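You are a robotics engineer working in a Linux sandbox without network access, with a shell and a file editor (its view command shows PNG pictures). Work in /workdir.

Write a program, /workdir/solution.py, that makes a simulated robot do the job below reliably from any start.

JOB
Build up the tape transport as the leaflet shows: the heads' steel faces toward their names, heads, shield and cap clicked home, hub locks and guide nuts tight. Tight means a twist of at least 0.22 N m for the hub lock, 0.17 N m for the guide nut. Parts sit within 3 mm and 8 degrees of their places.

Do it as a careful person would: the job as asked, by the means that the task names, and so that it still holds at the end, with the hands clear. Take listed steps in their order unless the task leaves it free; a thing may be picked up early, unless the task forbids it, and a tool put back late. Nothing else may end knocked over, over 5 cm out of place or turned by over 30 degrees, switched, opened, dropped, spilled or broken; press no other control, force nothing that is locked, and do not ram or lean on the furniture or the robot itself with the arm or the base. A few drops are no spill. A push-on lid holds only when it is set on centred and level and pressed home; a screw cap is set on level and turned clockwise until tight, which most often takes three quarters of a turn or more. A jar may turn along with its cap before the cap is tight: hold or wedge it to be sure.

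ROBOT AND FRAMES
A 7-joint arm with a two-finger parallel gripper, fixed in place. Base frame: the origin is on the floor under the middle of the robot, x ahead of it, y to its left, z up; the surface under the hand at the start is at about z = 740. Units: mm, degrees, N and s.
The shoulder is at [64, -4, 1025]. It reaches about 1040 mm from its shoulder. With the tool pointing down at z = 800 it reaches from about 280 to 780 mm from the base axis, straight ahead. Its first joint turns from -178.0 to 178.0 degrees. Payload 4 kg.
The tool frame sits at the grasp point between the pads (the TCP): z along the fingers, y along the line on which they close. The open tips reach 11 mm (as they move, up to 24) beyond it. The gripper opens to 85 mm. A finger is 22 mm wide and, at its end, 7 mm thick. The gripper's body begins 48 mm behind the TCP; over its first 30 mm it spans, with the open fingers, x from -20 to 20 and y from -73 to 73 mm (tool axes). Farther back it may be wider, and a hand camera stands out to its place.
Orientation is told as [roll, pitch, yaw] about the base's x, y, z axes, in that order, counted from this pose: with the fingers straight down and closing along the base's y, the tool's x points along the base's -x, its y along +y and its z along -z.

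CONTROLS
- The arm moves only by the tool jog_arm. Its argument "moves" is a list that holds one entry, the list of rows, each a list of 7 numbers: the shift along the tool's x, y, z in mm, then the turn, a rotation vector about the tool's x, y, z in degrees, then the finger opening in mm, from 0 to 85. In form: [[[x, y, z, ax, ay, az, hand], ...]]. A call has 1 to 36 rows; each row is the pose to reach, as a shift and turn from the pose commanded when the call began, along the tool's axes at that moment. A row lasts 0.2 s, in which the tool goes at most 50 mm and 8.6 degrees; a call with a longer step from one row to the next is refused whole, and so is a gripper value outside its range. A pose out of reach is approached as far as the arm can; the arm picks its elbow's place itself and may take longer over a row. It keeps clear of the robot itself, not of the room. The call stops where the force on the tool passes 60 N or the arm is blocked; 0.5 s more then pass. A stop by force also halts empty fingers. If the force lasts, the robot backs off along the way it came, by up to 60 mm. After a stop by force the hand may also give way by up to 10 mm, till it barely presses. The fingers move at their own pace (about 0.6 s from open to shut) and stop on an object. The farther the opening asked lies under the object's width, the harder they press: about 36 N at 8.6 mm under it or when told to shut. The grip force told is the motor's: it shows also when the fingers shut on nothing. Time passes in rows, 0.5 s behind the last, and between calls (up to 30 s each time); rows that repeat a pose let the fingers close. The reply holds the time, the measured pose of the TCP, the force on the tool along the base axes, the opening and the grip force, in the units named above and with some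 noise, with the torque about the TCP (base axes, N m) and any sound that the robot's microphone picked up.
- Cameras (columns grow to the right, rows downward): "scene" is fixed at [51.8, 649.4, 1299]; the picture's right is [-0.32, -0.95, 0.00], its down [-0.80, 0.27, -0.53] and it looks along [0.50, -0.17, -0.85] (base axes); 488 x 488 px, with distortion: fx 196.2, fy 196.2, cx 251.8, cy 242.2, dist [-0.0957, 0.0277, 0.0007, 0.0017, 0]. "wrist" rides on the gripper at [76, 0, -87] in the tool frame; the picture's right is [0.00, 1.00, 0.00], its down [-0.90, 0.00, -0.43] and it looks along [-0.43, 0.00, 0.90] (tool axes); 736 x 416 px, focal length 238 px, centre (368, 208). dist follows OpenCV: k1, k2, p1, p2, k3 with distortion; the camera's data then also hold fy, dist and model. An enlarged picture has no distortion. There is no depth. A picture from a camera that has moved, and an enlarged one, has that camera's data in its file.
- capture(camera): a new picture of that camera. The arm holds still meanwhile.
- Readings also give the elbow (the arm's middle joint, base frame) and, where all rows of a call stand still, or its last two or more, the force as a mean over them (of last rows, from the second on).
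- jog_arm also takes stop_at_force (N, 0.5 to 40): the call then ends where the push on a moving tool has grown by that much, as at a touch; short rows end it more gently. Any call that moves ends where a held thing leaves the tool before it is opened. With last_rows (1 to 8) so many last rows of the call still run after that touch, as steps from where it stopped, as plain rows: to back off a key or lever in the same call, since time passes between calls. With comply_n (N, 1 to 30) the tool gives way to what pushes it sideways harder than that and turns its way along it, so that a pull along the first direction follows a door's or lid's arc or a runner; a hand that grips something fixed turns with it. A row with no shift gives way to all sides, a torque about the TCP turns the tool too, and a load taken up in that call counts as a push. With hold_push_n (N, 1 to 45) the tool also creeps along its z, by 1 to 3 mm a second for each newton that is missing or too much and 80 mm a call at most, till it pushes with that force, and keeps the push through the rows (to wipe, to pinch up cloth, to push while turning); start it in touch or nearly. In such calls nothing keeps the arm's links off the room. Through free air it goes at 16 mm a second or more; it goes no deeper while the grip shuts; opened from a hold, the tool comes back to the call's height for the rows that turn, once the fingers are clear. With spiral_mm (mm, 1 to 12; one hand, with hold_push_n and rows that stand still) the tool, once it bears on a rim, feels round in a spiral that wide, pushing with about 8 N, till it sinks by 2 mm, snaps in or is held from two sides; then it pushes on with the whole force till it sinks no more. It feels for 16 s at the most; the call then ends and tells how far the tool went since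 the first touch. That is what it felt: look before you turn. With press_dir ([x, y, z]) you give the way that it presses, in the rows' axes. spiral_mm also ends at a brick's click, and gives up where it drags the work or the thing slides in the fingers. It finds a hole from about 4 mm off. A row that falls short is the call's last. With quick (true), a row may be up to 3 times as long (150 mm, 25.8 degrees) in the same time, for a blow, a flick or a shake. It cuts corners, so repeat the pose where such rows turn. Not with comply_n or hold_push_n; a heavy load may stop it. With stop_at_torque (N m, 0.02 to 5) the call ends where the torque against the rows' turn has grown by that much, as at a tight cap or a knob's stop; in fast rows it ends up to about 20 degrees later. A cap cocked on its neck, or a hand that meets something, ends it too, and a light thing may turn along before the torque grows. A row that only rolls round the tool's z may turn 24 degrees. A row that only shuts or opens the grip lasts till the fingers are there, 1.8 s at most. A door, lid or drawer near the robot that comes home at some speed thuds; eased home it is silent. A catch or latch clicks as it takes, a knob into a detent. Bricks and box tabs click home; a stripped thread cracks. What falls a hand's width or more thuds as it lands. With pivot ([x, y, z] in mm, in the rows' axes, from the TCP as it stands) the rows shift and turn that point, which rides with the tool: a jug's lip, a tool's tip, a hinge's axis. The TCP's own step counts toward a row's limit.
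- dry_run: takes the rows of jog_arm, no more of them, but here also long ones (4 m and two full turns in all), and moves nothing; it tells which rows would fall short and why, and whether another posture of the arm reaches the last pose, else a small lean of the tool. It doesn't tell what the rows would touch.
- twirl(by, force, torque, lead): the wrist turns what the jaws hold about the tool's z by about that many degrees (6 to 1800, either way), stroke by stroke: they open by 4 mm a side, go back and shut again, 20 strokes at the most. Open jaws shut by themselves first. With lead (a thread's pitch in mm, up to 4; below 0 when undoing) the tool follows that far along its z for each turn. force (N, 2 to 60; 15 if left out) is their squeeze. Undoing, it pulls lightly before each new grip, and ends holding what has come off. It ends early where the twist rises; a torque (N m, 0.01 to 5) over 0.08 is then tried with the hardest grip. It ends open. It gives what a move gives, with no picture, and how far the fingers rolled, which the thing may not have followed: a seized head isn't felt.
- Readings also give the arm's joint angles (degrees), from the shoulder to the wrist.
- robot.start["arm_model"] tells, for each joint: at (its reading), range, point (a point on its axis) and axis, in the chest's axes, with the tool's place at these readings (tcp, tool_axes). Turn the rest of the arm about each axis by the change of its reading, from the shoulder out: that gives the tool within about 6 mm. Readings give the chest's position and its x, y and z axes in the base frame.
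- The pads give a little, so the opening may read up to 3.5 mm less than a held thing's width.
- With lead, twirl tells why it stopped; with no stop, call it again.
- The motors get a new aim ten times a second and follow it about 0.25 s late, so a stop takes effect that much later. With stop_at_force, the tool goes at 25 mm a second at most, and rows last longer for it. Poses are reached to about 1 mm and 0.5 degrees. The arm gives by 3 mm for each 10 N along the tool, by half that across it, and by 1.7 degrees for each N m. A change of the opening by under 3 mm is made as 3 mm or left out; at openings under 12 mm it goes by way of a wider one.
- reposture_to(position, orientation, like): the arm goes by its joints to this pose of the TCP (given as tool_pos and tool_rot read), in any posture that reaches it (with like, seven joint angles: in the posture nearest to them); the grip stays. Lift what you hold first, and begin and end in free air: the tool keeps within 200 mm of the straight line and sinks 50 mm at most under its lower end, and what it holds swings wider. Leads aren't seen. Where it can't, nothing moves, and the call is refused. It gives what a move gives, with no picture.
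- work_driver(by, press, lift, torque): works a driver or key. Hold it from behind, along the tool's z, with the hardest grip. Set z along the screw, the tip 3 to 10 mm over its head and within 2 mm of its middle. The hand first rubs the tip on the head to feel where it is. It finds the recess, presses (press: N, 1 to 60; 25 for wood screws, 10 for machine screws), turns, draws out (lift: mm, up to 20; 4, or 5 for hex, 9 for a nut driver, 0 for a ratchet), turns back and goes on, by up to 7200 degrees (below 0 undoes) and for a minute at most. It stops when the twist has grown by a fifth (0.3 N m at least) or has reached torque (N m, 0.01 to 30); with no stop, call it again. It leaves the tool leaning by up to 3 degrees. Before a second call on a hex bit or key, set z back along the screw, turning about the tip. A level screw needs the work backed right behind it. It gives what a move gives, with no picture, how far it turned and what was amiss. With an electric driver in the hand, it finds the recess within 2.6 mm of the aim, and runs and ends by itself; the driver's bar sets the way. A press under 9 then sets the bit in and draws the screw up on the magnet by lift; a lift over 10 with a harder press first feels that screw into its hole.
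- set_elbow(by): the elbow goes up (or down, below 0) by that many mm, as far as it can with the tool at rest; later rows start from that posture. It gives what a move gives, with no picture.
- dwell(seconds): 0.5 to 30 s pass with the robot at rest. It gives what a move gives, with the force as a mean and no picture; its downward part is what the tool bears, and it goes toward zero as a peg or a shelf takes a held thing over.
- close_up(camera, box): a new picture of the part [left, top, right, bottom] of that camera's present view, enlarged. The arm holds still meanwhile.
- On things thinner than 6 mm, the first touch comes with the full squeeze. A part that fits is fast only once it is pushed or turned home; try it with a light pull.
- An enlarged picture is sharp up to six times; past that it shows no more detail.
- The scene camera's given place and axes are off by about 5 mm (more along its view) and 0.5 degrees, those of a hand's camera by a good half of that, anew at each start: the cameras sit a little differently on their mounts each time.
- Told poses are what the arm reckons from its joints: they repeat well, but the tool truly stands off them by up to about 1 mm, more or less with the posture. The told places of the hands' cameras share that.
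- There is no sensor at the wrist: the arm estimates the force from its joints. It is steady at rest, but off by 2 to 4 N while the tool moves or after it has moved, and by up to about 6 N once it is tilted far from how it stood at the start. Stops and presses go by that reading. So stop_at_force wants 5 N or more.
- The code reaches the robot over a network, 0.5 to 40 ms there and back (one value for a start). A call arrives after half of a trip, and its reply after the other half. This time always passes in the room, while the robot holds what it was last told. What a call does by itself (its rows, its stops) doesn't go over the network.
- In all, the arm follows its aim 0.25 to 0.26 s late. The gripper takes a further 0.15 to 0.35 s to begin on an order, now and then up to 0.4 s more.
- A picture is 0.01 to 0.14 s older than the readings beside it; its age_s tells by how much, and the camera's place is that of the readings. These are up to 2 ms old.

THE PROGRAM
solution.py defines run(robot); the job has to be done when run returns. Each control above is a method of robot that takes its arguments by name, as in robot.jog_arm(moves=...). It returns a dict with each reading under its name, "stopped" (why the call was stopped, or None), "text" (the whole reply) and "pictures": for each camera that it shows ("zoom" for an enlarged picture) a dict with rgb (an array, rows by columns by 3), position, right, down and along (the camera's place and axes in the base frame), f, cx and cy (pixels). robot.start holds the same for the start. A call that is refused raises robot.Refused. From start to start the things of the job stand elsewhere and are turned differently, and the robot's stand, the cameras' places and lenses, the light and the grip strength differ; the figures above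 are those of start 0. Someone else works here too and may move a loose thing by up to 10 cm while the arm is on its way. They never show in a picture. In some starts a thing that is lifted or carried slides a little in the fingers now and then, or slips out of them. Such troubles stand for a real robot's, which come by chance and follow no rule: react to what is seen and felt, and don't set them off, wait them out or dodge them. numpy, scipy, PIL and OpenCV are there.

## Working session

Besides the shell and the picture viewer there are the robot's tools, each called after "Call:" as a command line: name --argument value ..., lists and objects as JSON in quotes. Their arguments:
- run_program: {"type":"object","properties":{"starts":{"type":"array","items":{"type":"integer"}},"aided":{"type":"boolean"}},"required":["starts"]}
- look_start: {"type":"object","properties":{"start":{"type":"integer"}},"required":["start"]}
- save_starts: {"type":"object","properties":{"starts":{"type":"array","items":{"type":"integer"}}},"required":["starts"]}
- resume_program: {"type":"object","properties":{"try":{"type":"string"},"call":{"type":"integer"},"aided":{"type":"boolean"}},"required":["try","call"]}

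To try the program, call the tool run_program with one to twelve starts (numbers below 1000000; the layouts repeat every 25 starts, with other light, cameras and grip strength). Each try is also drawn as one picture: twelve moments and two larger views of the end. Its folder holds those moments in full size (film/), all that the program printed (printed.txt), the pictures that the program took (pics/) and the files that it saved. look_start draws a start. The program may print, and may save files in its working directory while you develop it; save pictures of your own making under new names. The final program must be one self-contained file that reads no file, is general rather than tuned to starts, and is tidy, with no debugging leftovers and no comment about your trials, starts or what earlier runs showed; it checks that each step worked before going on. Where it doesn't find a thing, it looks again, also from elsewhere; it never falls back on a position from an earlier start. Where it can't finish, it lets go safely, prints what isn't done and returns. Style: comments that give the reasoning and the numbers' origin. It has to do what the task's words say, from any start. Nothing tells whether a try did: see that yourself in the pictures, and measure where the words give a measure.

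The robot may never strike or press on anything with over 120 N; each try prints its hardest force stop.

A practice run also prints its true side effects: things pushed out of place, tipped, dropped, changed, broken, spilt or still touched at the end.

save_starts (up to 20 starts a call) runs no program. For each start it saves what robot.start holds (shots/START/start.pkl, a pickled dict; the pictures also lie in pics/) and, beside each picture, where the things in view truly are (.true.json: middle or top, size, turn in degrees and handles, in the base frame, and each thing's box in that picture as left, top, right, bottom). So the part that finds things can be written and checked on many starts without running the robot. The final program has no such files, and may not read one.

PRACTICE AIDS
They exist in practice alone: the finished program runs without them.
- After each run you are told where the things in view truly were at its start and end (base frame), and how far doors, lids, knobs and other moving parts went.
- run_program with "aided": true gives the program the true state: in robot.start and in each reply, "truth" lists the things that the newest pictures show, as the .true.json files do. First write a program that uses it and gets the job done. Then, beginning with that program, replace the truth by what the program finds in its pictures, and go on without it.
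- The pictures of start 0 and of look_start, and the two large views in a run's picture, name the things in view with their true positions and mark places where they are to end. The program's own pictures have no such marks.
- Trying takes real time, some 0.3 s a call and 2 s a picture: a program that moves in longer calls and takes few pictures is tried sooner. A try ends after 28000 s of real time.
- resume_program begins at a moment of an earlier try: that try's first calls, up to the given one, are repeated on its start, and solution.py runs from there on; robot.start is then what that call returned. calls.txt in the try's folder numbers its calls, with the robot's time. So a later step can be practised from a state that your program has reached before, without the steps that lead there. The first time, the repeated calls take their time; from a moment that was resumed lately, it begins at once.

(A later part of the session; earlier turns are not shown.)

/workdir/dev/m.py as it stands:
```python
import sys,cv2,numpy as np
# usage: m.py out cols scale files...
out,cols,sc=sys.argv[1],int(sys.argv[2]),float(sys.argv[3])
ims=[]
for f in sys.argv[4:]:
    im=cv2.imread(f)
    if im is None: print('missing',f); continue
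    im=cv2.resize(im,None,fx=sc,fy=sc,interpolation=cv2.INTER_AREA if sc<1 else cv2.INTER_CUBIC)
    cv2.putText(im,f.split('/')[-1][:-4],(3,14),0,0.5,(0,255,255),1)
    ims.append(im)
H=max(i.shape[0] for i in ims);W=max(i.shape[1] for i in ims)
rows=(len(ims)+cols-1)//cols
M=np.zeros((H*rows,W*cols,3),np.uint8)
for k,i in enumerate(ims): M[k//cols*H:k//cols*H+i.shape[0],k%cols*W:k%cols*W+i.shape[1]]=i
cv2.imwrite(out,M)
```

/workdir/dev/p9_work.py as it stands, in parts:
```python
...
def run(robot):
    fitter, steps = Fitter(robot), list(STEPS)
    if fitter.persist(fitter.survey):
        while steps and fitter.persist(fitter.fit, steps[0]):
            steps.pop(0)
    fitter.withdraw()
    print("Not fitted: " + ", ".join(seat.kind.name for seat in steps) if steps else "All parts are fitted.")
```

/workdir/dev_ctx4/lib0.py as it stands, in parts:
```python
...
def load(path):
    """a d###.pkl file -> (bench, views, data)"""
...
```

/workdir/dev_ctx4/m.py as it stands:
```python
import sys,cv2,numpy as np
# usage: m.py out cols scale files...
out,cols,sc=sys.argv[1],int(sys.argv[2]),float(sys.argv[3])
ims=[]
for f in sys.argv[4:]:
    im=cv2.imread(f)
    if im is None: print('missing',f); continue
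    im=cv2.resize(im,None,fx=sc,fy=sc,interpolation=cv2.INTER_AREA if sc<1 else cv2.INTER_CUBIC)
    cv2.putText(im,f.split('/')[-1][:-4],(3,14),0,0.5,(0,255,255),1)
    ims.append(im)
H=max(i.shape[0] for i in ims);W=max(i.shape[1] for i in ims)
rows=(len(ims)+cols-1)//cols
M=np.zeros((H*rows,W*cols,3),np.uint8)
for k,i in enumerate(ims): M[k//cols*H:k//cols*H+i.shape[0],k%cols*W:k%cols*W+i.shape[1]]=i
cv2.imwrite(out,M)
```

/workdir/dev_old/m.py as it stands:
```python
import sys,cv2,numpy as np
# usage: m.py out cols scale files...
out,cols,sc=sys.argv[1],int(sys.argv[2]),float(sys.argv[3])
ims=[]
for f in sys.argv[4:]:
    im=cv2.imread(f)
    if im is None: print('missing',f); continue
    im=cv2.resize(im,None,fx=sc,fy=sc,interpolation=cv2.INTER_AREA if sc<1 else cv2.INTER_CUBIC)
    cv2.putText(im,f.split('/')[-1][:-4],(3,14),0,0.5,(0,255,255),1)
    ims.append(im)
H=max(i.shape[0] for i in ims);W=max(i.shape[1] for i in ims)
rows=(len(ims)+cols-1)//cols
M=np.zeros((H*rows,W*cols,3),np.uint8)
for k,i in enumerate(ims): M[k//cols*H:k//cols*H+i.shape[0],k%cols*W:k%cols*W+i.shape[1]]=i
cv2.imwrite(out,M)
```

```bash
cd /workdir; python3 dev/s.py 2
```

```text
/034_start1 grip 37.4 ['t=1426'] ['08:51:39']
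    JOINTS [ 0.04 16.13 0. 102.78 0.24 61.16 -135.65] [34.0, 19.2, 45.1, 103.9, -14.8, 63.1, -119.2] (np.float64(0.7316573393850427), 0.28333079557810953)
    JOINTS [ 1.62 12.72 0. 134.88 -11.28 7.41 -46.48] [2.5, 12.6, 1.4, 134.9, -15.0, 7.6, -42.5] (np.float64(0.9025721870913236), 0.36262487498780055)
    JOINTS [ 9.36 12.8 0. 134.65 16.38 8.09 38.97] [0.4, 13.3, -10.2, 134.3, 31.6, 9.1, 24.0] (np.float64(1.3932977579106434), 0.315342150573003)
    JOINTS [ 9.76 16.17 0. 102.69 -0.4 61.21 134.63] [-26.3, 23.5, -49.5, 101.5, 19.4, 64.1, 114.7] (np.float64(0.7017847241342378), 0.3821671017110296)
  deck [490.0, 39.78, 788.27, -0.27, -0.01, -90.14] mount [-1.23, 0.86, -3.46, 0.05, -0.27, 0.45] 0.67 ok
002 reetab i0.74 h.74 p0.5 v.73 ok
007 reetab i0.72 h.73 p41.5 p-0.1 v.70 ok
    JOINTS [ 44.94 50.74 0. 67.66 1.45 46.77 -49.22] [47.8, 50.7, 6.1, 67.8, -5.2, 46.9, -44.9] (np.float64(2.120527912102748), 0.26200775229828555)
    JOINTS [45.95 50.2 0. 69.07 1.98 45.82 84.08] [33.9, 53.0, -25.3, 68.4, 29.2, 49.2, 67.2] (np.float64(1.6933024762886222), 0.30320632473933556)
012 hubada i0.62 L5/15
    JOINTS [43.24 63.38 0. 42.83 -3.62 70.16 46.27] [37.3, 64.9, -19.4, 42.1, 15.2, 71.0, 38.7] (np.float64(1.5359500405259614), 0.23884359443837763)
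   h.78 p0.4 v.76 ok
017 hubada i0.65 L1/0 l.48/.60 h.71 p-0.2 v.79 ok
022 hubloc i0.80 h.70(-0.5,1.6) p11.4 p4.1
    JOINTS [ 15.45 23.57 0. 104.82 0.47 36.51 -91.8 ] [31.5, 24.2, 22.3, 105.4, -15.7, 37.7, -76.9] (np.float64(1.6459554405539318), 0.17459578705468345)
   v.79(-0.3,-0.8,3.5) ok
    JOINTS [ 58.71 45.76 0. 76.59 -0.09 57.71 -49.67] [58.3, 45.8, -0.6, 76.5, 0.4, 57.8, -49.9] (np.float64(2.973138950107472), 0.23533176666182004)
    JOINTS [59.68 45.27 0. 77.83 -0. 56.9 84.32] [42.0, 50.3, -34.1, 76.9, 29.4, 61.6, 63.6] (np.float64(2.868251843483438), 0.2130282890144473)
027 hubloc i0.72 h.69 p3.3 p3.3 v.80(-0.1,-0.2,2.9) ok
032 erahea i0.58/0.51 up-0.00
033 erahea i0.54/0.38 up0.00 >mat h.78(-1.2,2.1) p0.8
036 erahea i0.61/0.48 up0.00 L67/22
    JOINTS [ -5.32 27.04 -0. 111.86 -31.16 47.49 -62.49] [-5.6, 27.1, -0.1, 111.8, -31.1, 47.6, -62.4] (np.float64(2.304760591416862), 0.4937569969005988)
   h.68(-0.3,-1.9) p5.5 p3.2* p0.3 v.54 ok
041 rechea i0.57/0.44 up-0.00 >mat
   SETBACK the record head did not lie right between the fingers t=496 call=253 F=[-0.1 -0.8 0.6] w=44.3 [414.5 256.1 785.5]
043 rechea i0.67/0.48 up0.00 L15/15 >mat
   SETBACK the hand was stopped on its way t=528 call=265 F=[-1.8 -1.5 0.1] w=14.3 stopped in row 7: the held thing left the tool; the commanded pose is now t [545. 339.8 823.8]
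    search; lacking {} d045_search
046 rechea i0.68/0.50 up-0.00 L6/0 >mat h.60(-1.4,1.5) p0.3
049 rechea i0.64/0.52 up0.00
    JOINTS [ 35.74 39.18 0. 93.15 1.16 32.81 -139.11] [61.3, 44.6, 42.7, 94.3, -45.4, 42.5, -101.9] (np.float64(0.4118826619579727), 0.25030510994675953)
050 rechea i0.53/0.36 up-0.00 L68/23 h.73 loc0.58(1.5,-0.2) p5.4 p3.7* p-0.0 v.79(-1.5,-0.4,0.3) ok
055 plahea i0.64/0.51 up-0.00
056 plahea i0.60/0.44 up0.00 L52/37
    JOINTS [ 19.69 53.59 0. 96.61 -102.89 38.5 142.69] [-9.4, 67.7, -51.3, 95.4, 4.1, -0.2, 62.1] (np.float64(0.8241318517061235), 0.2611259361592895)
   l.04/.04
   SETBACK the play head has moved t=685 call=338 F=[-1.1 -2.4 2.6] w=39.1 [610.18 398.88 811.98]
    untangle [9.1, 51.8, -17.1, 95.9, 88.3, -26.5, -42.5] [ 19.83 50.06 0. 96.44 -97.65 37.62 135.8 ]
    JOINTS [ 36.81 50.59 0. 68.39 0.95 45.88 -48.46] [39.5, 50.5, 5.8, 68.5, -5.3, 46.0, -44.4] (np.float64(1.527810900013452), 0.24782103310253667)
058 plahea i0.07/0.06 MV22 up0.71
   SETBACK the play head is not where it was t=708 call=350 F=[-0.7 -0.6 0.3] w=85.2 [597.27 410.23 839.5 ]
    JOINTS [40.7 46.71 0. 57.64 1.96 60.95 37.6 ] [33.2, 48.1, -17.4, 57.1, 17.3, 62.2, 29.4] (np.float64(1.9058750304759402), 0.20402791958233937)
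    JOINTS [ 31.93 41.3 0. 70.46 -0.79 53.16 -87.56] [38.1, 41.4, 12.1, 70.7, -11.4, 53.8, -80.5] (np.float64(1.5754963804389017), 0.17194248350553543)
    search; lacking {} d059_search
060 plahea i0.61/0.51 up0.00
    JOINTS [ 42.53 46.63 0. 77.32 1.34 41.06 -139.51] [51.2, 47.1, 16.3, 77.7, -16.8, 42.3, -126.4] (np.float64(1.5302900240468433), 0.3301067212610568)
061 plahea i0.57/0.40 up0.00 L45/45
    JOINTS [ 27.92 48.75 0. 99.59 -96.53 29.87 -47.94] [3.2, 57.5, -40.7, 98.6, -47.0, 1.7, -80.0] (np.float64(2.02223258717873), 0.35410578655836544)
    JOINTS [-29.81 39.61 -0. 103.6 -41.17 68.72 145.91] [-47.5, 43.2, -27.0, 102.9, -25.8, 59.7, 131.1] (np.float64(1.7811958879004524), 0.3561823127709902)
   h.79(-1.2,-2.3) loc0.66(1.0,0.3) p3.7 p2.1* p-2.0 v.66 ok
066 shi i0.49/0.32 MV7 L8/0 l.45/.40 h.47 loc0.56(1.0,-0.2) p0.9.* p-3.9 v.65 ok
    JOINTS [ 31.6 40.71 0. 87.93 -0.26 51.13 -47.44] [33.0, 40.7, 2.5, 88.0, -2.4, 51.2, -45.5] (np.float64(1.6847277800905498), 0.3043641869245885)
    JOINTS [32.61 40.22 0. 88.85 -0.25 50.81 86.35] [13.5, 45.0, -32.6, 87.9, 27.5, 55.1, 64.4] (np.float64(2.114113929222458), 0.26860104839893534)
071 guifla i0.76 h.76(-1.2,0.8) p42.5 p0.1 v.78 ok
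076 guifla i0.73 h.74 p30.2 p-0.5 v.81 ok
081 guisle i0.78 h.69(-0.6,2.2) p34.8 p0.2 v.63 ok
086 guisle i0.61 up0.00 L45/45
    JOINTS [ -20.68 53.54 -0. 89.45 73.95 42.02 -125.09] [8.1, 64.4, 52.9, 90.7, -10.7, 20.0, -62.0] (np.float64(1.2955451857083382), 0.34178756256612675)
    JOINTS [-49.54 35.88 -0. 113.45 -49.61 60.67 -33.77] [-73.5, 41.7, -34.9, 112.6, -29.1, 47.0, -53.7] (np.float64(1.5798443193699365), 0.20101429905006762)
   h.63 loc0.43(0.8,-0.0) p-1.9
    JOINTS [-15.02 22.33 -0. 110.05 -0.14 47.32 91.32] [-50.3, 31.8, -50.6, 108.7, 30.3, 53.6, 61.4] (np.float64(0.33131475730913534), 0.32890197618537)
   v.73(0.6,1.2,-0.7) ok
091 guifla i0.78 h.74 p7.4 p7.2 v.74 ok
096 guifla i0.71 h.76 p-0.2 v.76 ok
    JOINTS [ 0.54 17.84 0. 119.57 0.32 42.53 43.52] [-26.1, 21.7, -34.0, 118.6, 17.4, 44.5, 25.8] (np.float64(1.9070469246148554), 0.3881124382376292)
101 guinut i0.08 MV5 up-0.07
   SETBACK the guide nut is not where it was t=1140 call=584 F=[-2.1 0.5 1.8] w=85.2 [400.33 2.59 885.6 ]
    search; lacking {'guide nut': 1} d102_search
    JOINTS [ 50.59 42.04 0. 87.44 1.8 35.69 -50.73] [35.9, 45.0, -25.1, 86.7, 30.4, 39.6, -72.5] (np.float64(2.597225109999097), 0.16821095902049535)
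    JOINTS [51.39 41.56 0. 88.87 1.68 34.41 83.59] [22.7, 54.3, -53.8, 87.5, 59.6, 51.8, 42.1] (np.float64(2.071429798883605), 0.48648761675915786)
103 guinut i0.65 h.76(-1.3,0.3) p6.6 p6.6
    JOINTS [ 26.58 24.66 0. 100.87 0.13 54.38 -3.36] [41.1, 25.2, 20.6, 101.5, -10.4, 55.1, 7.0] (np.float64(1.9224178393131952), 0.23109323033196327)
   v.76(0.3,-0.6,6.0) ok
    JOINTS [ 56.95 20.2 0. 77.58 6.98 77.93 -58.06] [70.3, 20.4, 20.1, 78.1, -0.5, 77.6, -51.4] (np.float64(1.878992112985551), 0.25536734741727)
    JOINTS [ 48.62 28.3 0. 70.31 16.68 68.33 -53.16] [61.4, 28.9, 22.4, 70.9, 3.7, 66.9, -44.1] (np.float64(2.2339539281449037), 0.3143339899960655)
    JOINTS [ 7.2 5.12 0. 102.69 3.35 51.29 -8.64] [32.1, 4.9, 27.6, 103.4, -0.5, 51.3, -4.5] (np.float64(1.8619932703528455), 0.3217060354447315)
    JOINTS [ 9.78 -7.35 0. 109.06 1.5 70.62 -10.19] [38.3, -8.9, 24.4, 109.7, 5.9, 71.0, -15.6] (np.float64(2.0836458302448775), 0.250320258655458)
    JOINTS [-51.78 13.02 -0. 87.14 -6.27 75. 53.14] [-11.0, 17.2, 55.8, 88.5, -21.6, 78.9, 68.8] (np.float64(2.2646130905796995), 0.250320258655458)
    search; lacking {} d108_search
109 guinut i0.07/0.04 MV5 up-0.06
   SETBACK the guide nut is not where it was t=1232 call=639 F=[-2.4 -1.4 0.8] w=85.2 [398.54 -8.57 885.08]
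    search; lacking {'guide nut': 1} d110_search
    JOINTS [ 56.71 20.23 0. 77.77 6.89 77.76 -57.93] [51.1, 20.6, -8.1, 77.5, 9.9, 78.1, -60.3] (np.float64(2.2935866074639364), 0.15038607302743184)
    JOINTS [ 48.65 28.19 0. 70.72 17.09 68. -53.61] [46.7, 28.4, -3.2, 70.5, 18.9, 68.4, -54.7] (np.float64(2.116038529214986), 0.30770200790903995)
    search; lacking {} d111_search
    JOINTS [-29.68 48.9 -0. 74.11 -0.82 42.1 -86.56] [-5.8, 56.4, 49.8, 75.4, -52.8, 55.2, -53.4] (np.float64(0.837842880498308), 0.3575666561783316)
112 guinut i0.52 up0.94 L6/15 h.69(0.1,1.6) p5.2 p4.5 v.77(0.4,0.0,5.9) ok
117 pinrol i0.77 L7/8 h.69 p25.0 p24.1 h.70 p25.0 p24.5 p0.2S v.81 ok
124 cap i0.66/0.34 up0.89 L2/30 h.12(1.5,0.0) p-1.1.. p-2.5 v.78(-0.7,0.4,2.8).* PUSHED1.3T ok
/034_start2 grip 36.5 ['t=609'] ['08:44:00']
    JOINTS [ 37.91 24.89 0. 88.89 -0.06 66. -140.28] [74.5, 33.7, 59.8, 90.3, -30.2, 73.4, -112.5] (np.float64(0.3431321216307388), 0.24564372051265862)
    JOINTS [ 41.4 20.2 0. 121.8 6.89 13.22 -70. ] [36.0, 20.5, -6.6, 121.6, 16.9, 13.7, -79.5] (np.float64(1.127153803202695), 0.10593738631974521)
    JOINTS [ 46.15 25.54 0. 87.92 -0.3 66.38 131.97] [11.8, 38.1, -59.4, 86.5, 33.2, 74.4, 103.2] (np.float64(0.3903866315792342), 0.4346681246007182)
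  deck [435.42, 341.66, 784.29, -0.57, 1.26, 44.61] mount [-2.9, -1.15, 1.42, -0.13, -0.22, 0.2] 0.62 ok
    JOINTS [68.13 43.73 0. 83.38 3.02 38.15 36.47] [66.0, 43.9, -3.5, 83.3, 6.9, 38.3, 33.7] (np.float64(1.7973965942415036), 0.4001675731267891)
002 reetab i0.74 L0/1
    JOINTS [66.74 56.94 0. 56.78 0.16 66.71 -7. ] [70.9, 57.0, 10.3, 57.0, -9.2, 67.2, -1.8] (np.float64(1.9283327603021279), 0.3226151272072343)
   h.65 p0.8 v.68 ok
007 reetab i0.69 L0/1 h.64 loc0.45(0.6,-0.2) p1.0 v.78 ok
012 hubada i0.63 L7/7 l.50/.56 h.65 p16.3 p15.4 v.71 ok
017 hubada i0.57 L8/6 l.43/.52 h.67 loc0.49(0.4,-0.1) p15.7 p1.1 v.75 ok
    JOINTS [ 91.43 43.56 0. 80.28 -0. 56.15 -95.83] [92.0, 43.5, 1.3, 80.3, -1.1, 56.1, -94.9] (np.float64(1.7559461993187373), 0.16627591943629855)
022 hubloc i0.65 MV4 L0/1 h.66(-0.6,1.5) p12.6 p12.7 h.69 p11.7 p11.3 p3.2S v.77(-0.3,-0.0,3.5) ok
029 hubloc i0.64 L8/6 h.59 p4.8 p4.8 v.76(-0.6,0.0,3.4) ok
034 erahea i0.52/0.40 up-0.00 >mat h.65 p0.0
037 erahea i0.50/0.39 up0.00 L67/24
    JOINTS [ 96.47 73.04 0. 61.78 62.87 85.08 -137.19] [107.7, 74.8, 25.9, 62.4, 40.7, 73.5, -127.8] (np.float64(1.5186453894613736), 0.32592678918136914)
   l.53/.70 h.66 p7.1 p7.0.* p-0.3 v.67 ok
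042 rechea i0.54/0.46 MV7 up0.00
    JOINTS [ 65.86 30.1 0. 106.99 -0.21 42.9 127.59] [30.5, 43.5, -55.7, 105.7, 43.6, 55.2, 87.5] (np.float64(0.42393916939760096), 0.25568464811393327)
043 rechea i0.55/0.35 MV7 up-0.00 >mat h.61(-0.3,2.4) p-0.0
046 rechea i0.62/0.46 up-0.00 L68/24 h.69 p7.3 p7.2... p6.5 h.74 p7.1 p7.0 p-0.3S p-0.3 v.78 ok
053 plahea i0.13/0.12 MV10 up0.89
   SETBACK the play head is not where it was t=616 call=312 F=[-0.1 -0.5 0.5] w=85.3 [499.34 335.89 883.06]
    search; lacking {'play head': 1} d054_search
    JOINTS [ 90.88 19.94 0. 78.22 6.18 76.76 -47.06] [74.5, 21.9, -24.5, 77.5, 15.8, 78.2, -54.9] (np.float64(2.545175132200174), 0.5053936858692032)
    JOINTS [ 83.82 29.3 0. 68.97 14.25 65.88 -43.05] [71.9, 31.0, -21.4, 68.4, 27.1, 68.7, -51.1] (np.float64(2.665128766953635), 0.17628200296610722)
    search; lacking {} d055_search
    JOINTS [86.28 44.06 0. 82.82 3.14 38.48 35.74] [75.9, 45.8, -18.3, 82.3, 23.6, 40.8, 20.8] (np.float64(2.4301545050147357), 0.32554049813091523)
    JOINTS [ 85.02 43.74 0. 83.68 2.3 37.86 -97.15] [93.5, 44.1, 14.9, 84.1, -14.8, 38.8, -84.1] (np.float64(2.3685825118316806), 0.21382039270113726)
056 plahea i0.49/0.35 up0.00 L67/23 >rack
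    JOINTS [ 113.29 66.63 0. 81.18 78.63 70.29 -145.5 ] [107.7, 67.4, -9.8, 80.8, 85.2, 77.0, -146.5] (np.float64(2.0005858133481014), 0.07990704762799872)
    JOINTS [95.74 55.29 0. 68.62 14.58 74.36 32.86] [75.1, 64.9, -48.4, 67.4, 51.7, 89.1, 10.2] (np.float64(2.075981145320533), 0.1320294488083704)
   h.76 p-0.5 v.69 >rack h.62 p-0.4 v.71 >rack h.67 p-0.5 v.67 >rack h.48 p-0.3
   SETBACK the play head could not be turned the right way t=822 call=412 F=[ 0.9 -0.4 -0.7] w=27.9 [132.2 470. 820. ]
   v.71 >rack h.68 p-0.5 v.71 >rack h.69 p0.0 v.70 >rack h.59 p-0.4 v.70 >rack h.66 p-0.4
   SETBACK the play head could not be turned the right way t=956 call=488 F=[ 1.5 -0.4 -0.3] w=27.9 [130.2 470.3 819.9]
   v.72 >rack h.67 p-0.3 v.71 >rack h.52 p-0.5 v.72 >rack h.58 p-0.2 v.71 >rack h.47 p-0.2
   SETBACK the play head could not be turned the right way t=1090 call=565 F=[-0.5 -0.9 -0.1] w=27.9 [131.7 470.4 819.5]
   v.71 >rack h.67 p-0.6 v.72 >rack h.64 p-0.7 v.71 >rack h.66 p-0.3 v.71 >rack h.69 p-0.1
   SETBACK the play head could not be turned the right way t=1231 call=648 F=[ 0.1 -0.3 -0.1] w=27.9 [130.7 469.5 819.4]
   v.69 >rack h.69 p-0.4 v.70 >rack h.73 p-0.8 v.69 >rack h.71 p-0.3 v.70 >rack h.68 p-0.5
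   SETBACK the play head could not be turned the right way t=1366 call=726 F=[-0.6 -0.8 0.6] w=27.9 [130.1 468.9 819.3]
   v.70(1.1,-0.0,0.3) >rack h.67 p-0.4 v.69 >rack h.67 p-0.3 v.70 >rack h.67 p-0.3 v.70 >rack h.67 p-0.1
   SETBACK the play head could not be turned the right way t=1503 call=806 F=[-1. -1.5 1. ] w=27.9 [130.4 469.9 819. ]
   v.72 >rack h.69 p-0.4 v.71 >rack h.69 p-0.4
    JOINTS [ 82.08 34.64 0. 97.53 0.03 47.68 127.11] [69.9, 36.4, -18.5, 97.0, 14.5, 48.8, 114.7] (np.float64(1.869568475988309), 0.22494247024958008)
   v.70 >rack h.59 p-0.4 v.70 >rack h.68 p-0.3
   SETBACK the play head could not be turned the right way t=1637 call=884 F=[-0.7 -0.2 -0.5] w=27.9 [130.1 469.6 820.9]
   v.70 >rack
    JOINTS [ 81.74 37.56 0. 98.23 0.23 44.33 -36.9 ] [100.4, 39.8, 29.3, 99.0, -24.8, 47.9, -14.8] (np.float64(1.5790633111127543), 0.18122666481821648)
    JOINTS [ 81.65 39.91 0. 98.95 0.15 41.34 -36.77] [99.6, 42.0, 28.2, 99.8, -26.3, 45.1, -13.6] (np.float64(1.8229195644684717), 0.20066889974777588)
   h.64 p-0.4
    JOINTS [81.63 35.66 0. 95.52 0.3 48.65 -7.52] [96.0, 36.7, 22.5, 96.2, -17.1, 50.3, 7.8] (np.float64(2.01347662240952), 0.2842585110912686)
    JOINTS [ 82.03 34.68 0. 97.61 0.13 47.51 127.08] [72.7, 35.8, -14.0, 97.2, 11.1, 48.2, 117.6] (np.float64(1.5916452020558554), 0.2575588538537207)
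   v.69 >rack
    JOINTS [ 81.56 37.42 0. 98.55 -0.15 43.84 -36.26] [100.4, 39.7, 29.5, 99.4, -25.3, 47.5, -14.0] (np.float64(1.7391989264926473), 0.35578221142166905)
    JOINTS [ 81.56 39.66 0. 99.13 -0. 41.2 -36.76] [100.0, 42.0, 29.0, 99.9, -27.1, 45.2, -13.0] (np.float64(1.5655236424078933), 0.1457198574356163)
   h.61 p-0.4
    JOINTS [ 82.13 34.68 0. 97.54 0.22 47.66 127.13] [72.9, 35.7, -13.8, 97.2, 10.9, 48.3, 117.8] (np.float64(1.6471690582755596), 0.20394389268670002)
   v.72 >rack
    JOINTS [ 81.78 37.58 0. 98.18 0.23 44.36 -36.85] [101.2, 40.1, 30.6, 99.0, -25.9, 48.2, -13.7] (np.float64(1.8634475372349877), 0.21297222155830778)
    JOINTS [ 81.66 39.82 0. 99.02 0.15 41.36 -36.57] [100.3, 42.1, 29.3, 99.9, -27.3, 45.4, -12.5] (np.float64(1.5767549528178397), 0.2904839360505873)
   h.68 p-0.3
    JOINTS [81.38 35.94 0. 95.05 -0.16 49.2 -6.77] [96.4, 37.1, 23.7, 95.7, -18.3, 51.2, 9.0] (np.float64(1.8153117039009963), 0.2593974546674466)
    JOINTS [ 82.04 34.79 0. 97.47 -0. 47.74 127.36] [73.3, 35.7, -13.0, 97.1, 10.1, 48.3, 118.7] (np.float64(1.7356357296104), 0.03165495769316906)
   v.70 >rack
    JOINTS [ 81.56 37.48 0. 98.53 -0.23 43.87 -36.19] [101.4, 40.1, 31.1, 99.4, -26.8, 48.0, -12.8] (np.float64(1.6407126890272299), 0.3124336814507481)
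   h.73 p-0.3
   SETBACK the play head could not be turned the right way t=1772 call=961 F=[-1.1 -2.2 1. ] w=27.9 [129.7 469.1 819.7]
    JOINTS [81.53 35.82 0. 95.31 0.11 48.98 -7.31] [97.1, 37.1, 24.6, 96.0, -18.8, 51.1, 9.3] (np.float64(1.7765104372655136), 0.14611192810970608)
    JOINTS [ 82.16 34.68 0. 97.57 0.32 47.56 126.82] [74.8, 35.4, -10.8, 97.3, 8.7, 48.0, 119.7] (np.float64(1.848459423461677), 0.32972334128402275)
   v.70 >rack
    JOINTS [ 81.62 37.43 0. 98.6 -0.03 43.83 -36.5 ] [102.7, 40.5, 33.2, 99.4, -28.4, 48.6, -11.5] (np.float64(1.5584953636766512), 0.20348525324372616)
   h.69 p-0.7 v.60 >rack h.71 p-0.4 v.71 >rack h.60 p-0.5 v.68 >rack h.67 p-0.4
   SETBACK the play head could not be turned the right way t=1908 call=1040 F=[ 0.3 -0.7 -0.6] w=27.9 [131.1 470. 819.4]
```

```bash
cd /workdir
grep -h -B9 -A1 "first touch" runs/034_start[12]/log.txt | grep -v "review\|JOINTS" | sed 's/stopped in row \([0-9]*\): the force on the tool changed by as much as was asked; th/stop\1/; s/  */ /g' | cut -c1-200; grep -h "shield" shots/*/pics/*.true.json -o | wc -l; python3 - <<'EOF'
import json,glob
for f in sorted(glob.glob('/workdir/shots/*/pics/*.true.json')):
    for t in json.load(open(f))['things']:
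        if 'shield' in t['name']: print(f[15:40],t)
EOF
python3 dev/m.py view/a.png 2 0.5 runs/034_start1/d057_last.jpg runs/034_start1/d058_inspect.jpg runs/034_start1/d068_hold.jpg runs/034_start1/d066_inspect.jpg runs/034_start1/d126_hold.jpg runs/034_start1/d070_verify.jpg  runs/034_start1/d125_last.jpg runs/034_start1/d124_inspect.jpg
```

```text
 locate 0.72 [ 0.9 0.32 -0.05 0.02 0.01 -0.07] d120_locate
 close [ 0.13 -0.19 1.06] [-0.22 -0.1 -0.21]
 put left 25.0 [-0.13 0.08 24.96] t=1336 call=701 F=[-1.3 -1.3 2.3] w=36.0 stop9 
 put left 24.1 [-0.73 -0.22 24.06] t=1338 call=702 F=[-1.3 -1.3 2.7] w=36.0 stop6 
 hold 0.70 [ 0.04 0.07 -0.01] [ 0.02 0.16 -0.01] d121_hold t=1339 call=704 F=[-2.1 -1.1 -0.6] w=36.0 
 locate 0.73 [ 0.23 0.46 -0.06 0.03 0.01 -0.06] d122_locate
 close [-0.76 -0.22 0.09] [ 0.14 -0.26 0.22]
 put left 25.0 [-0.64 -0.04 24.99] t=1347 call=710 F=[-1.6 -0.2 2.5] w=36.0 stop8 
 put left 24.5 [-0.94 -0.24 24.49] t=1348 call=711 F=[-2. -0.2 2.9] w=36.0 stop6 
 put left 0.2 [-1.74 -0.54 0.19] t=1353 call=712 F=[-1.7 -0.6 3.4] w=36.0 stopped in row 4: it sank and bears again, or is held from two sides; the c the tool went since the first touch: [-1.2, -0.3, 
 verify 0.81 [-0.27 -0.96 -0.07 -1.28 -1.16 0. ] [0.81 0.81 0.81 0.23 0.16 0.21 0.21 0.16 0.11 0.08] d123_verify
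--
 locate 0.60 [-0.21 -0.03 -0.02 0.02 -0.01 0.08] d025_locate
 close [ 0.13 -0.09 0.14] [ 0.05 0.03 -0.35]
 put left 12.6 [ 0.89 0.39 12.63] t=318 call=153 F=[ 0. -1.1 2.3] w=31.5 stop9 
 put left 12.7 [ 1.09 0.39 12.63] t=320 call=154 F=[ 0.4 -1.5 1.8] w=31.5 stop6 
 hold 0.69 [-0. 0.1 0. ] [ 0.01 0.13 -0. ] d026_hold t=322 call=156 F=[1.1 1.2 0.9] w=31.5 
 locate 0.62 [ 0.13 -0.14 -0.03 0.02 -0.02 0.06] d027_locate
 close [-0.56 0.15 -0.13] [-0.04 0.04 0.21]
 put left 11.7 [ 0.6 -0.08 11.66] t=329 call=162 F=[-0.9 -0.3 1.2] w=31.5 stop9 
 put left 11.3 [ 0.4 -0.38 11.26] t=331 call=163 F=[0.6 0.2 2.5] w=31.5 stop7 
 put left 3.2 [-0.6 -1.28 3.26] t=334 call=164 F=[-0.2 0. 1. ] w=31.5 stopped in row 4: it sank and bears again, or is held from two sides; the c the tool went since the first touch: [-0.9, -1.0, -8.1
 verify 0.77 [-0.28 -0.02 3.52 -0.39 -0.16 -0. ] [0.77 0.77 0.77 0.75 0.56 0.13] d028_verify
--
 push [-0.01 -0.01 -6.6 ] [-1.3, 0.9, 12.5] False 23.5
 push [ -0.22 -0.22 -13.3 ] [-3.6, -1.4, 24.9] False 23.5
 push [ -0.62 -0.33 -19.79] [-3.8, -4.3, 33.9] False 23.5
 put left 6.5 [0.59 0.36 6.45] t=582 call=291 F=[0.3 1.2 1.3] w=23.5 
 hold 0.74 [-0.61 0.1 -0. ] [ 0.03 0.09 -0.06] d050_hold t=584 call=293 F=[ 0. 0.1 -2.1] w=23.5 
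 locate 0.62 [ 0.04 -0.01 -0.04 0. 0. 0.02] d051_locate
 close [-0.47 -0.04 -0.03] [-0.17 -0.01 -0.07]
 put left 7.1 [-0.1 0.13 7.07] t=591 call=299 F=[-0.3 -0.3 0.9] w=23.5 stop8 
 put left 7.0 [0.1 0.33 6.97] t=593 call=300 F=[0.3 0.1 1.3] w=23.5 stop7 
 put left -0.3 [-1.1 -1.57 -0.23] t=599 call=301 F=[-1. -0.2 2.9] w=23.5 stopped in row 4: it sank and bears again, or is held from two sides; the c the tool went since the first touch: [-1.3, -1.8, -
 put left -0.3 [-1.1 -1.57 -0.23] t=600 call=302 F=[-1. -0.6 3.3] w=23.5 
0
```

View /workdir/view/a.png

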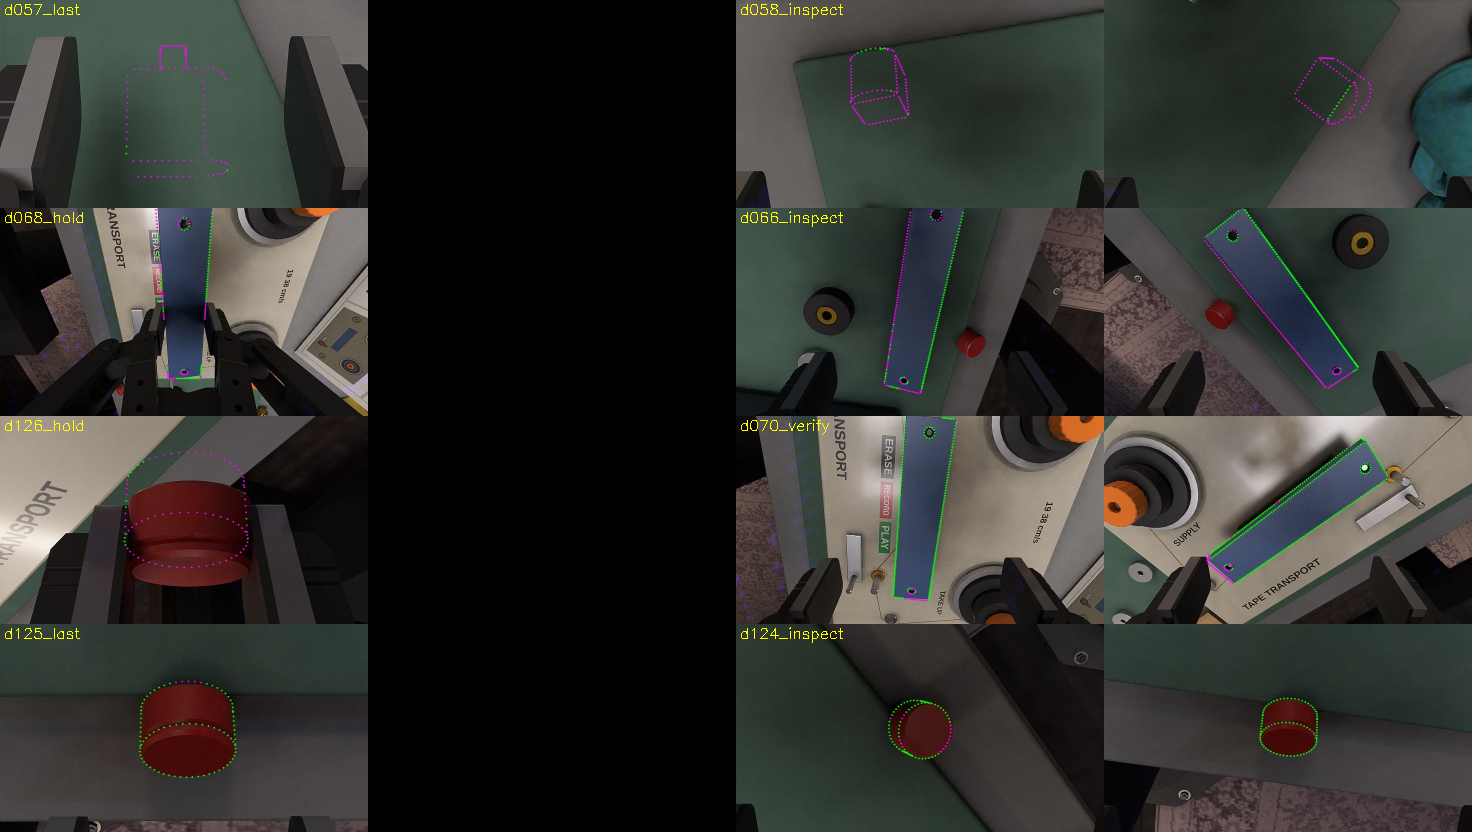

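```bash
cd /workdir; ls; ls dev; wc -l dev/p*.py; cat dev/mk.sh; cat dev/dbg.py; cat dev/e10.py; cat dev/e9.py
```

```text
__pycache__
dev
dev_ctx4
dev_old
pics
runs
shots
solution.py
start0
view
base.py
bundle.py
dbg.py
deck0.py
deckfit.pkl
decks.pkl
draw.py
e1.py
e10.py
e2.py
e3.py
e4.py
e5.py
e6.py
e7.py
e8.py
e9.py
k.py
l.sh
lib0.py
m.py
mat0.py
mats.pkl
mk.sh
mont.py
mount3.pkl
p0_head.py
p1_arm.py
p2_cam.py
p3_shape.py
p4_parts.py
p5_find.py
p6_world.py
p7_look.py
p8_plan.py
p9_work.py
rect.py
resume.txt
s.py
t.py
t2.py
thead.py
things0.pkl
things12.pkl
things13.pkl
things16.pkl
things19.pkl
things2.pkl
things5.pkl
things7.pkl
things9.pkl
tr.py
tstock.py
util.py
x.py
   74 dev/p0_head.py
  163 dev/p1_arm.py
   95 dev/p2_cam.py
  259 dev/p3_shape.py
  189 dev/p4_parts.py
  204 dev/p5_find.py
   50 dev/p6_world.py
  180 dev/p7_look.py
  148 dev/p8_plan.py
  371 dev/p9_work.py
 1733 total
cd /workdir; cat dev/p[0-9]_*.py dev/dbg.py dev/$1.py > solution.py; python3 -m py_compile solution.py


import pickle, time as _time, os
np.set_printoptions(precision=2,suppress=True,linewidth=200)
LOG=open('log.txt','a'); NCALL=[0]; NIM=[0]
def log(*a): print(*a,file=LOG,flush=True)
def vec(T): return np.r_[T[:3,3],Rotation.from_matrix(T[:3,:3]).as_rotvec(degrees=True)]
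def pack(v): return dict(rgb=cv2.imencode('.png',v.rgb)[1],f=v.f,fy=v.fy,cx=v.centre[0],cy=v.centre[1],position=v.told[:3,3],right=v.told[:3,0],down=v.told[:3,1],along=v.told[:3,2],hand=v.covers[0][1],w=v.covers[0][0].boxes[1,2]*2)
def draw(view,items,covers=()):
    im=view.rgb[:,:,::-1].copy()
    for shape,pose in items:
        f=match_edges(shape,pose,view,0.9,covers)
        if f is None: continue
        px=view.project(f[0]); q=f[3]*np.exp(-(f[2]/np.maximum(0.6*f[4],1))**2)
        for p,c in zip(px,q): cv2.circle(im,(int(p[0]*8),int(p[1]*8)),10,(0,255,0) if c>0.35 else (255,0,255),-1,cv2.LINE_AA,3)
    return im
def shot(tag,views,items,covers=(),**data):
    NIM[0]+=1; name=f'd{NIM[0]:03d}_{tag}'
    cv2.imwrite(name+'.jpg',np.hstack([cv2.resize(draw(v,items,covers),(736,416)) for v in views]))
    pickle.dump(dict(views=[pack(v) for v in views],**data),open(name+'.pkl','wb'))
    return name
def state(b):
    return dict(mount=b.mount,white=b.white,things=[(t.kind.name,t.pose,t.score,STEPS.index(t.seat) if t.seat in STEPS else None) for t in b.things],held=b.things.index(b.held) if b.held in b.things else None,hold=b.hold,thickness=getattr(b,'thickness',None),aim=b.arm.aim,opening=b.arm.opening)
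def brief(b):
    r=b.arm.reply; return f"t={r['time']:.0f} call={NCALL[0]} F={np.array(r['force'])} w={r['grip_width']} {(r['stopped'] or '')[:75]}"
def extra(r):
    return ' | '.join(l for l in r['text'].split('\n') if not any(l.startswith(k) for k in ('time','tool_','force','torque','grip','joint','elbow','chest','mean','stopped')))[:400]
def DEBUG(tag,*a):
    if tag=='survey':
        b,views,close,wide=a; log('deck',vec(b.deck.pose),'mount',vec(b.mount),f'{edge_support(DECK.shape,b.deck.pose,close):.2f}',brief(b))
        shot('survey',views,[(DECK.shape,b.deck.pose)],state=state(b))
    elif tag=='plan':
        th,best,found=a
        if found: (s,g,t,o),(p,seat)=found; log('  plan',f'c={best:.1f} lean {lean_of(s@g):.0f}/{lean_of(p@g):.0f} t={t} open={o}','to',seat.base.name if seat else 'mat','hold',vec(inv(g)))
    elif tag=='inspect':
        th,score,pose,views,b,rival=a; log(th.kind.name,'inspect',len(views),f'{score:.2f} rival {rival:.2f} (was {th.score:.2f})',vec(pose)[:3],'moved',(apply(pose,th.shape.middle)-th.middle),'up',pose[2,:3],shot('inspect',views,[(th.shape,pose)],state=state(b),kind=th.kind.name,pose=pose),brief(b))
    elif tag=='last':
        th,score,start,pose,view,b=a; log('  last',f'{score:.2f}/{edge_support(th.shape,pose,[view],b.covers(th)):.2f}',(pose-start)[:3,3],shot('last',[view],[(th.shape,pose)],state=state(b),kind=th.kind.name,pose=pose,known=start))
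    elif tag=='down':
        tool,b=a; log('  down',vec(inv(tool)@b.arm.pose),brief(b))
    elif tag=='grip':
        t,b=a; log('  grip',t,brief(b),b.arm.reply['gripper_force'])
    elif tag=='close':
        T,b=a; log('  close',(b.arm.pose-T)[:3,3],vec(inv(T)@b.arm.pose)[3:])
    elif tag=='hold':
        th,score,known,pose,view,b=a; t=b.arm.pose; log('  hold',f'{score:.2f}',(pose-known)[:3,3]@t[:3,:3],Rotation.from_matrix(pose[:3,:3]@known[:3,:3].T).as_rotvec(degrees=True)@t[:3,:3],shot('hold',[view],[(th.shape,pose)],state=state(b),kind=th.kind.name,pose=pose,known=known),brief(b))
    elif tag=='locate':
        base,score,pose,views,covers,b=a; log('  locate',f'{score:.2f}',vec(inv(base.pose)@pose),shot('locate',views,[(base.shape,pose)],covers,state=state(b),pose=pose))
    elif tag=='put':
        left,tool,b=a; log('  put left',f'{left:.1f}',(b.arm.pose-tool)[:3,3],brief(b),extra(b.arm.reply))
    elif tag=='screw':
        seat,b=a; log('  '+tag,vec(inv(b.seat_pose(seat))@b.arm.pose)[:3],brief(b),extra(b.arm.reply))
    elif tag=='push':
        arm,=a; log('  push',(arm.aim-arm.pose)[:3,3],arm.reply['force'],arm.clicked,arm.width)
    elif tag=='joints':
        arm,=a; q=arm.kin.joints(arm.pose[None])[0]
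        if np.abs(q-arm.reply['joint angles']).max()>45 or arm.reply['joint angles'][5]<15 or apart(arm.pose,arm.aim)[0]>1.5: log('  JOINTS',q,arm.reply['joint angles'],apart(arm.pose,arm.aim))
    elif tag=='setback':
        e,b=a; log('SETBACK',e,brief(b),b.arm.pose[:3,3],extra(b.arm.reply))
    elif tag=='search':
        b,views=a; log('  search; lacking',{k.name:b.lacking(k) for k in STOCK if b.lacking(k)},shot('search',views,[(t.shape,t.pose) for t in b.loose()],state=state(b)))
    elif tag=='verify':
        th,score,home,pose,views,b,all=a; log('  verify',f'{score:.2f}',vec(inv(home)@pose),np.array(all),shot('verify',views,[(th.shape,pose)],b.covers(th),state=state(b),kind=th.kind.name,pose=pose,known=home))
    elif tag=='done':
        b,=a; log('  DONE',brief(b),b.arm.reply['gripper_force'],_time.strftime('%H:%M:%S'),{k.name:b.lacking(k) for k in STOCK if b.lacking(k)}); pickle.dump(state(b),open(f'state{NCALL[0]}.pkl','wb'))
    elif tag!='cand': log('  '+tag,*a)
class Counted:
    def __init__(self,robot): self.r=robot; self.start=robot.start; self.Refused=robot.Refused
    def __getattr__(self,name):
        def call(**k):
            NCALL[0]+=1; return getattr(self.r,name)(**k)
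        return call
def restore(robot,folder,call):
    call=int(call)
    st=int(folder.split('start')[1]); S=pickle.load(open(f'/workdir/runs/{folder}/state{call}.pkl','rb'))
    R=Counted(robot); now=robot.start; R.start=pickle.load(open(f'/workdir/runs/{folder}/start.pkl','rb')); NCALL[0]=call
    pickle.dump(R.start,open('start.pkl','wb'))
    b=Fitter(R); b.mount,b.white=S['mount'],S['white']; K={k.name:k for k in (*STOCK,DECK,MAT,LEAFLET)}
    for name,pose,score,seat in S['things']:
        t=Thing(K[name],pose,score); t.seat=None if seat is None else STEPS[seat]; b.things.append(t)
    b.mat,b.deck,b.leaflet=b.things[:3]; b.arm.note(now,S['aim']); b.arm.opening=S['opening']
    return b
def fresh(robot):
    pickle.dump(robot.start,open('start.pkl','wb')); return Fitter(Counted(robot))
real_run=run; real_fit=Fitter.fit
def quick_fit(self,seat):
    if not seat.torque: return real_fit(self,seat)
    thing=next((t for t in self.things if t.seat is seat),None) or self.bring(seat); self.height_on(thing,seat)
Fitter.fit=quick_fit
def run(robot):
    pickle.dump(robot.start,open('start.pkl','wb')); real_run(Counted(robot))
real_run=run
def run(robot):
    pickle.dump(robot.start,open('start.pkl','wb')); real_run(Counted(robot))
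```

```bash
cd /workdir; cat dev/p0.py dev/p1.py
```

```text
cat: dev/p0.py: No such file or directory
cat: dev/p1.py: No such file or directory
```

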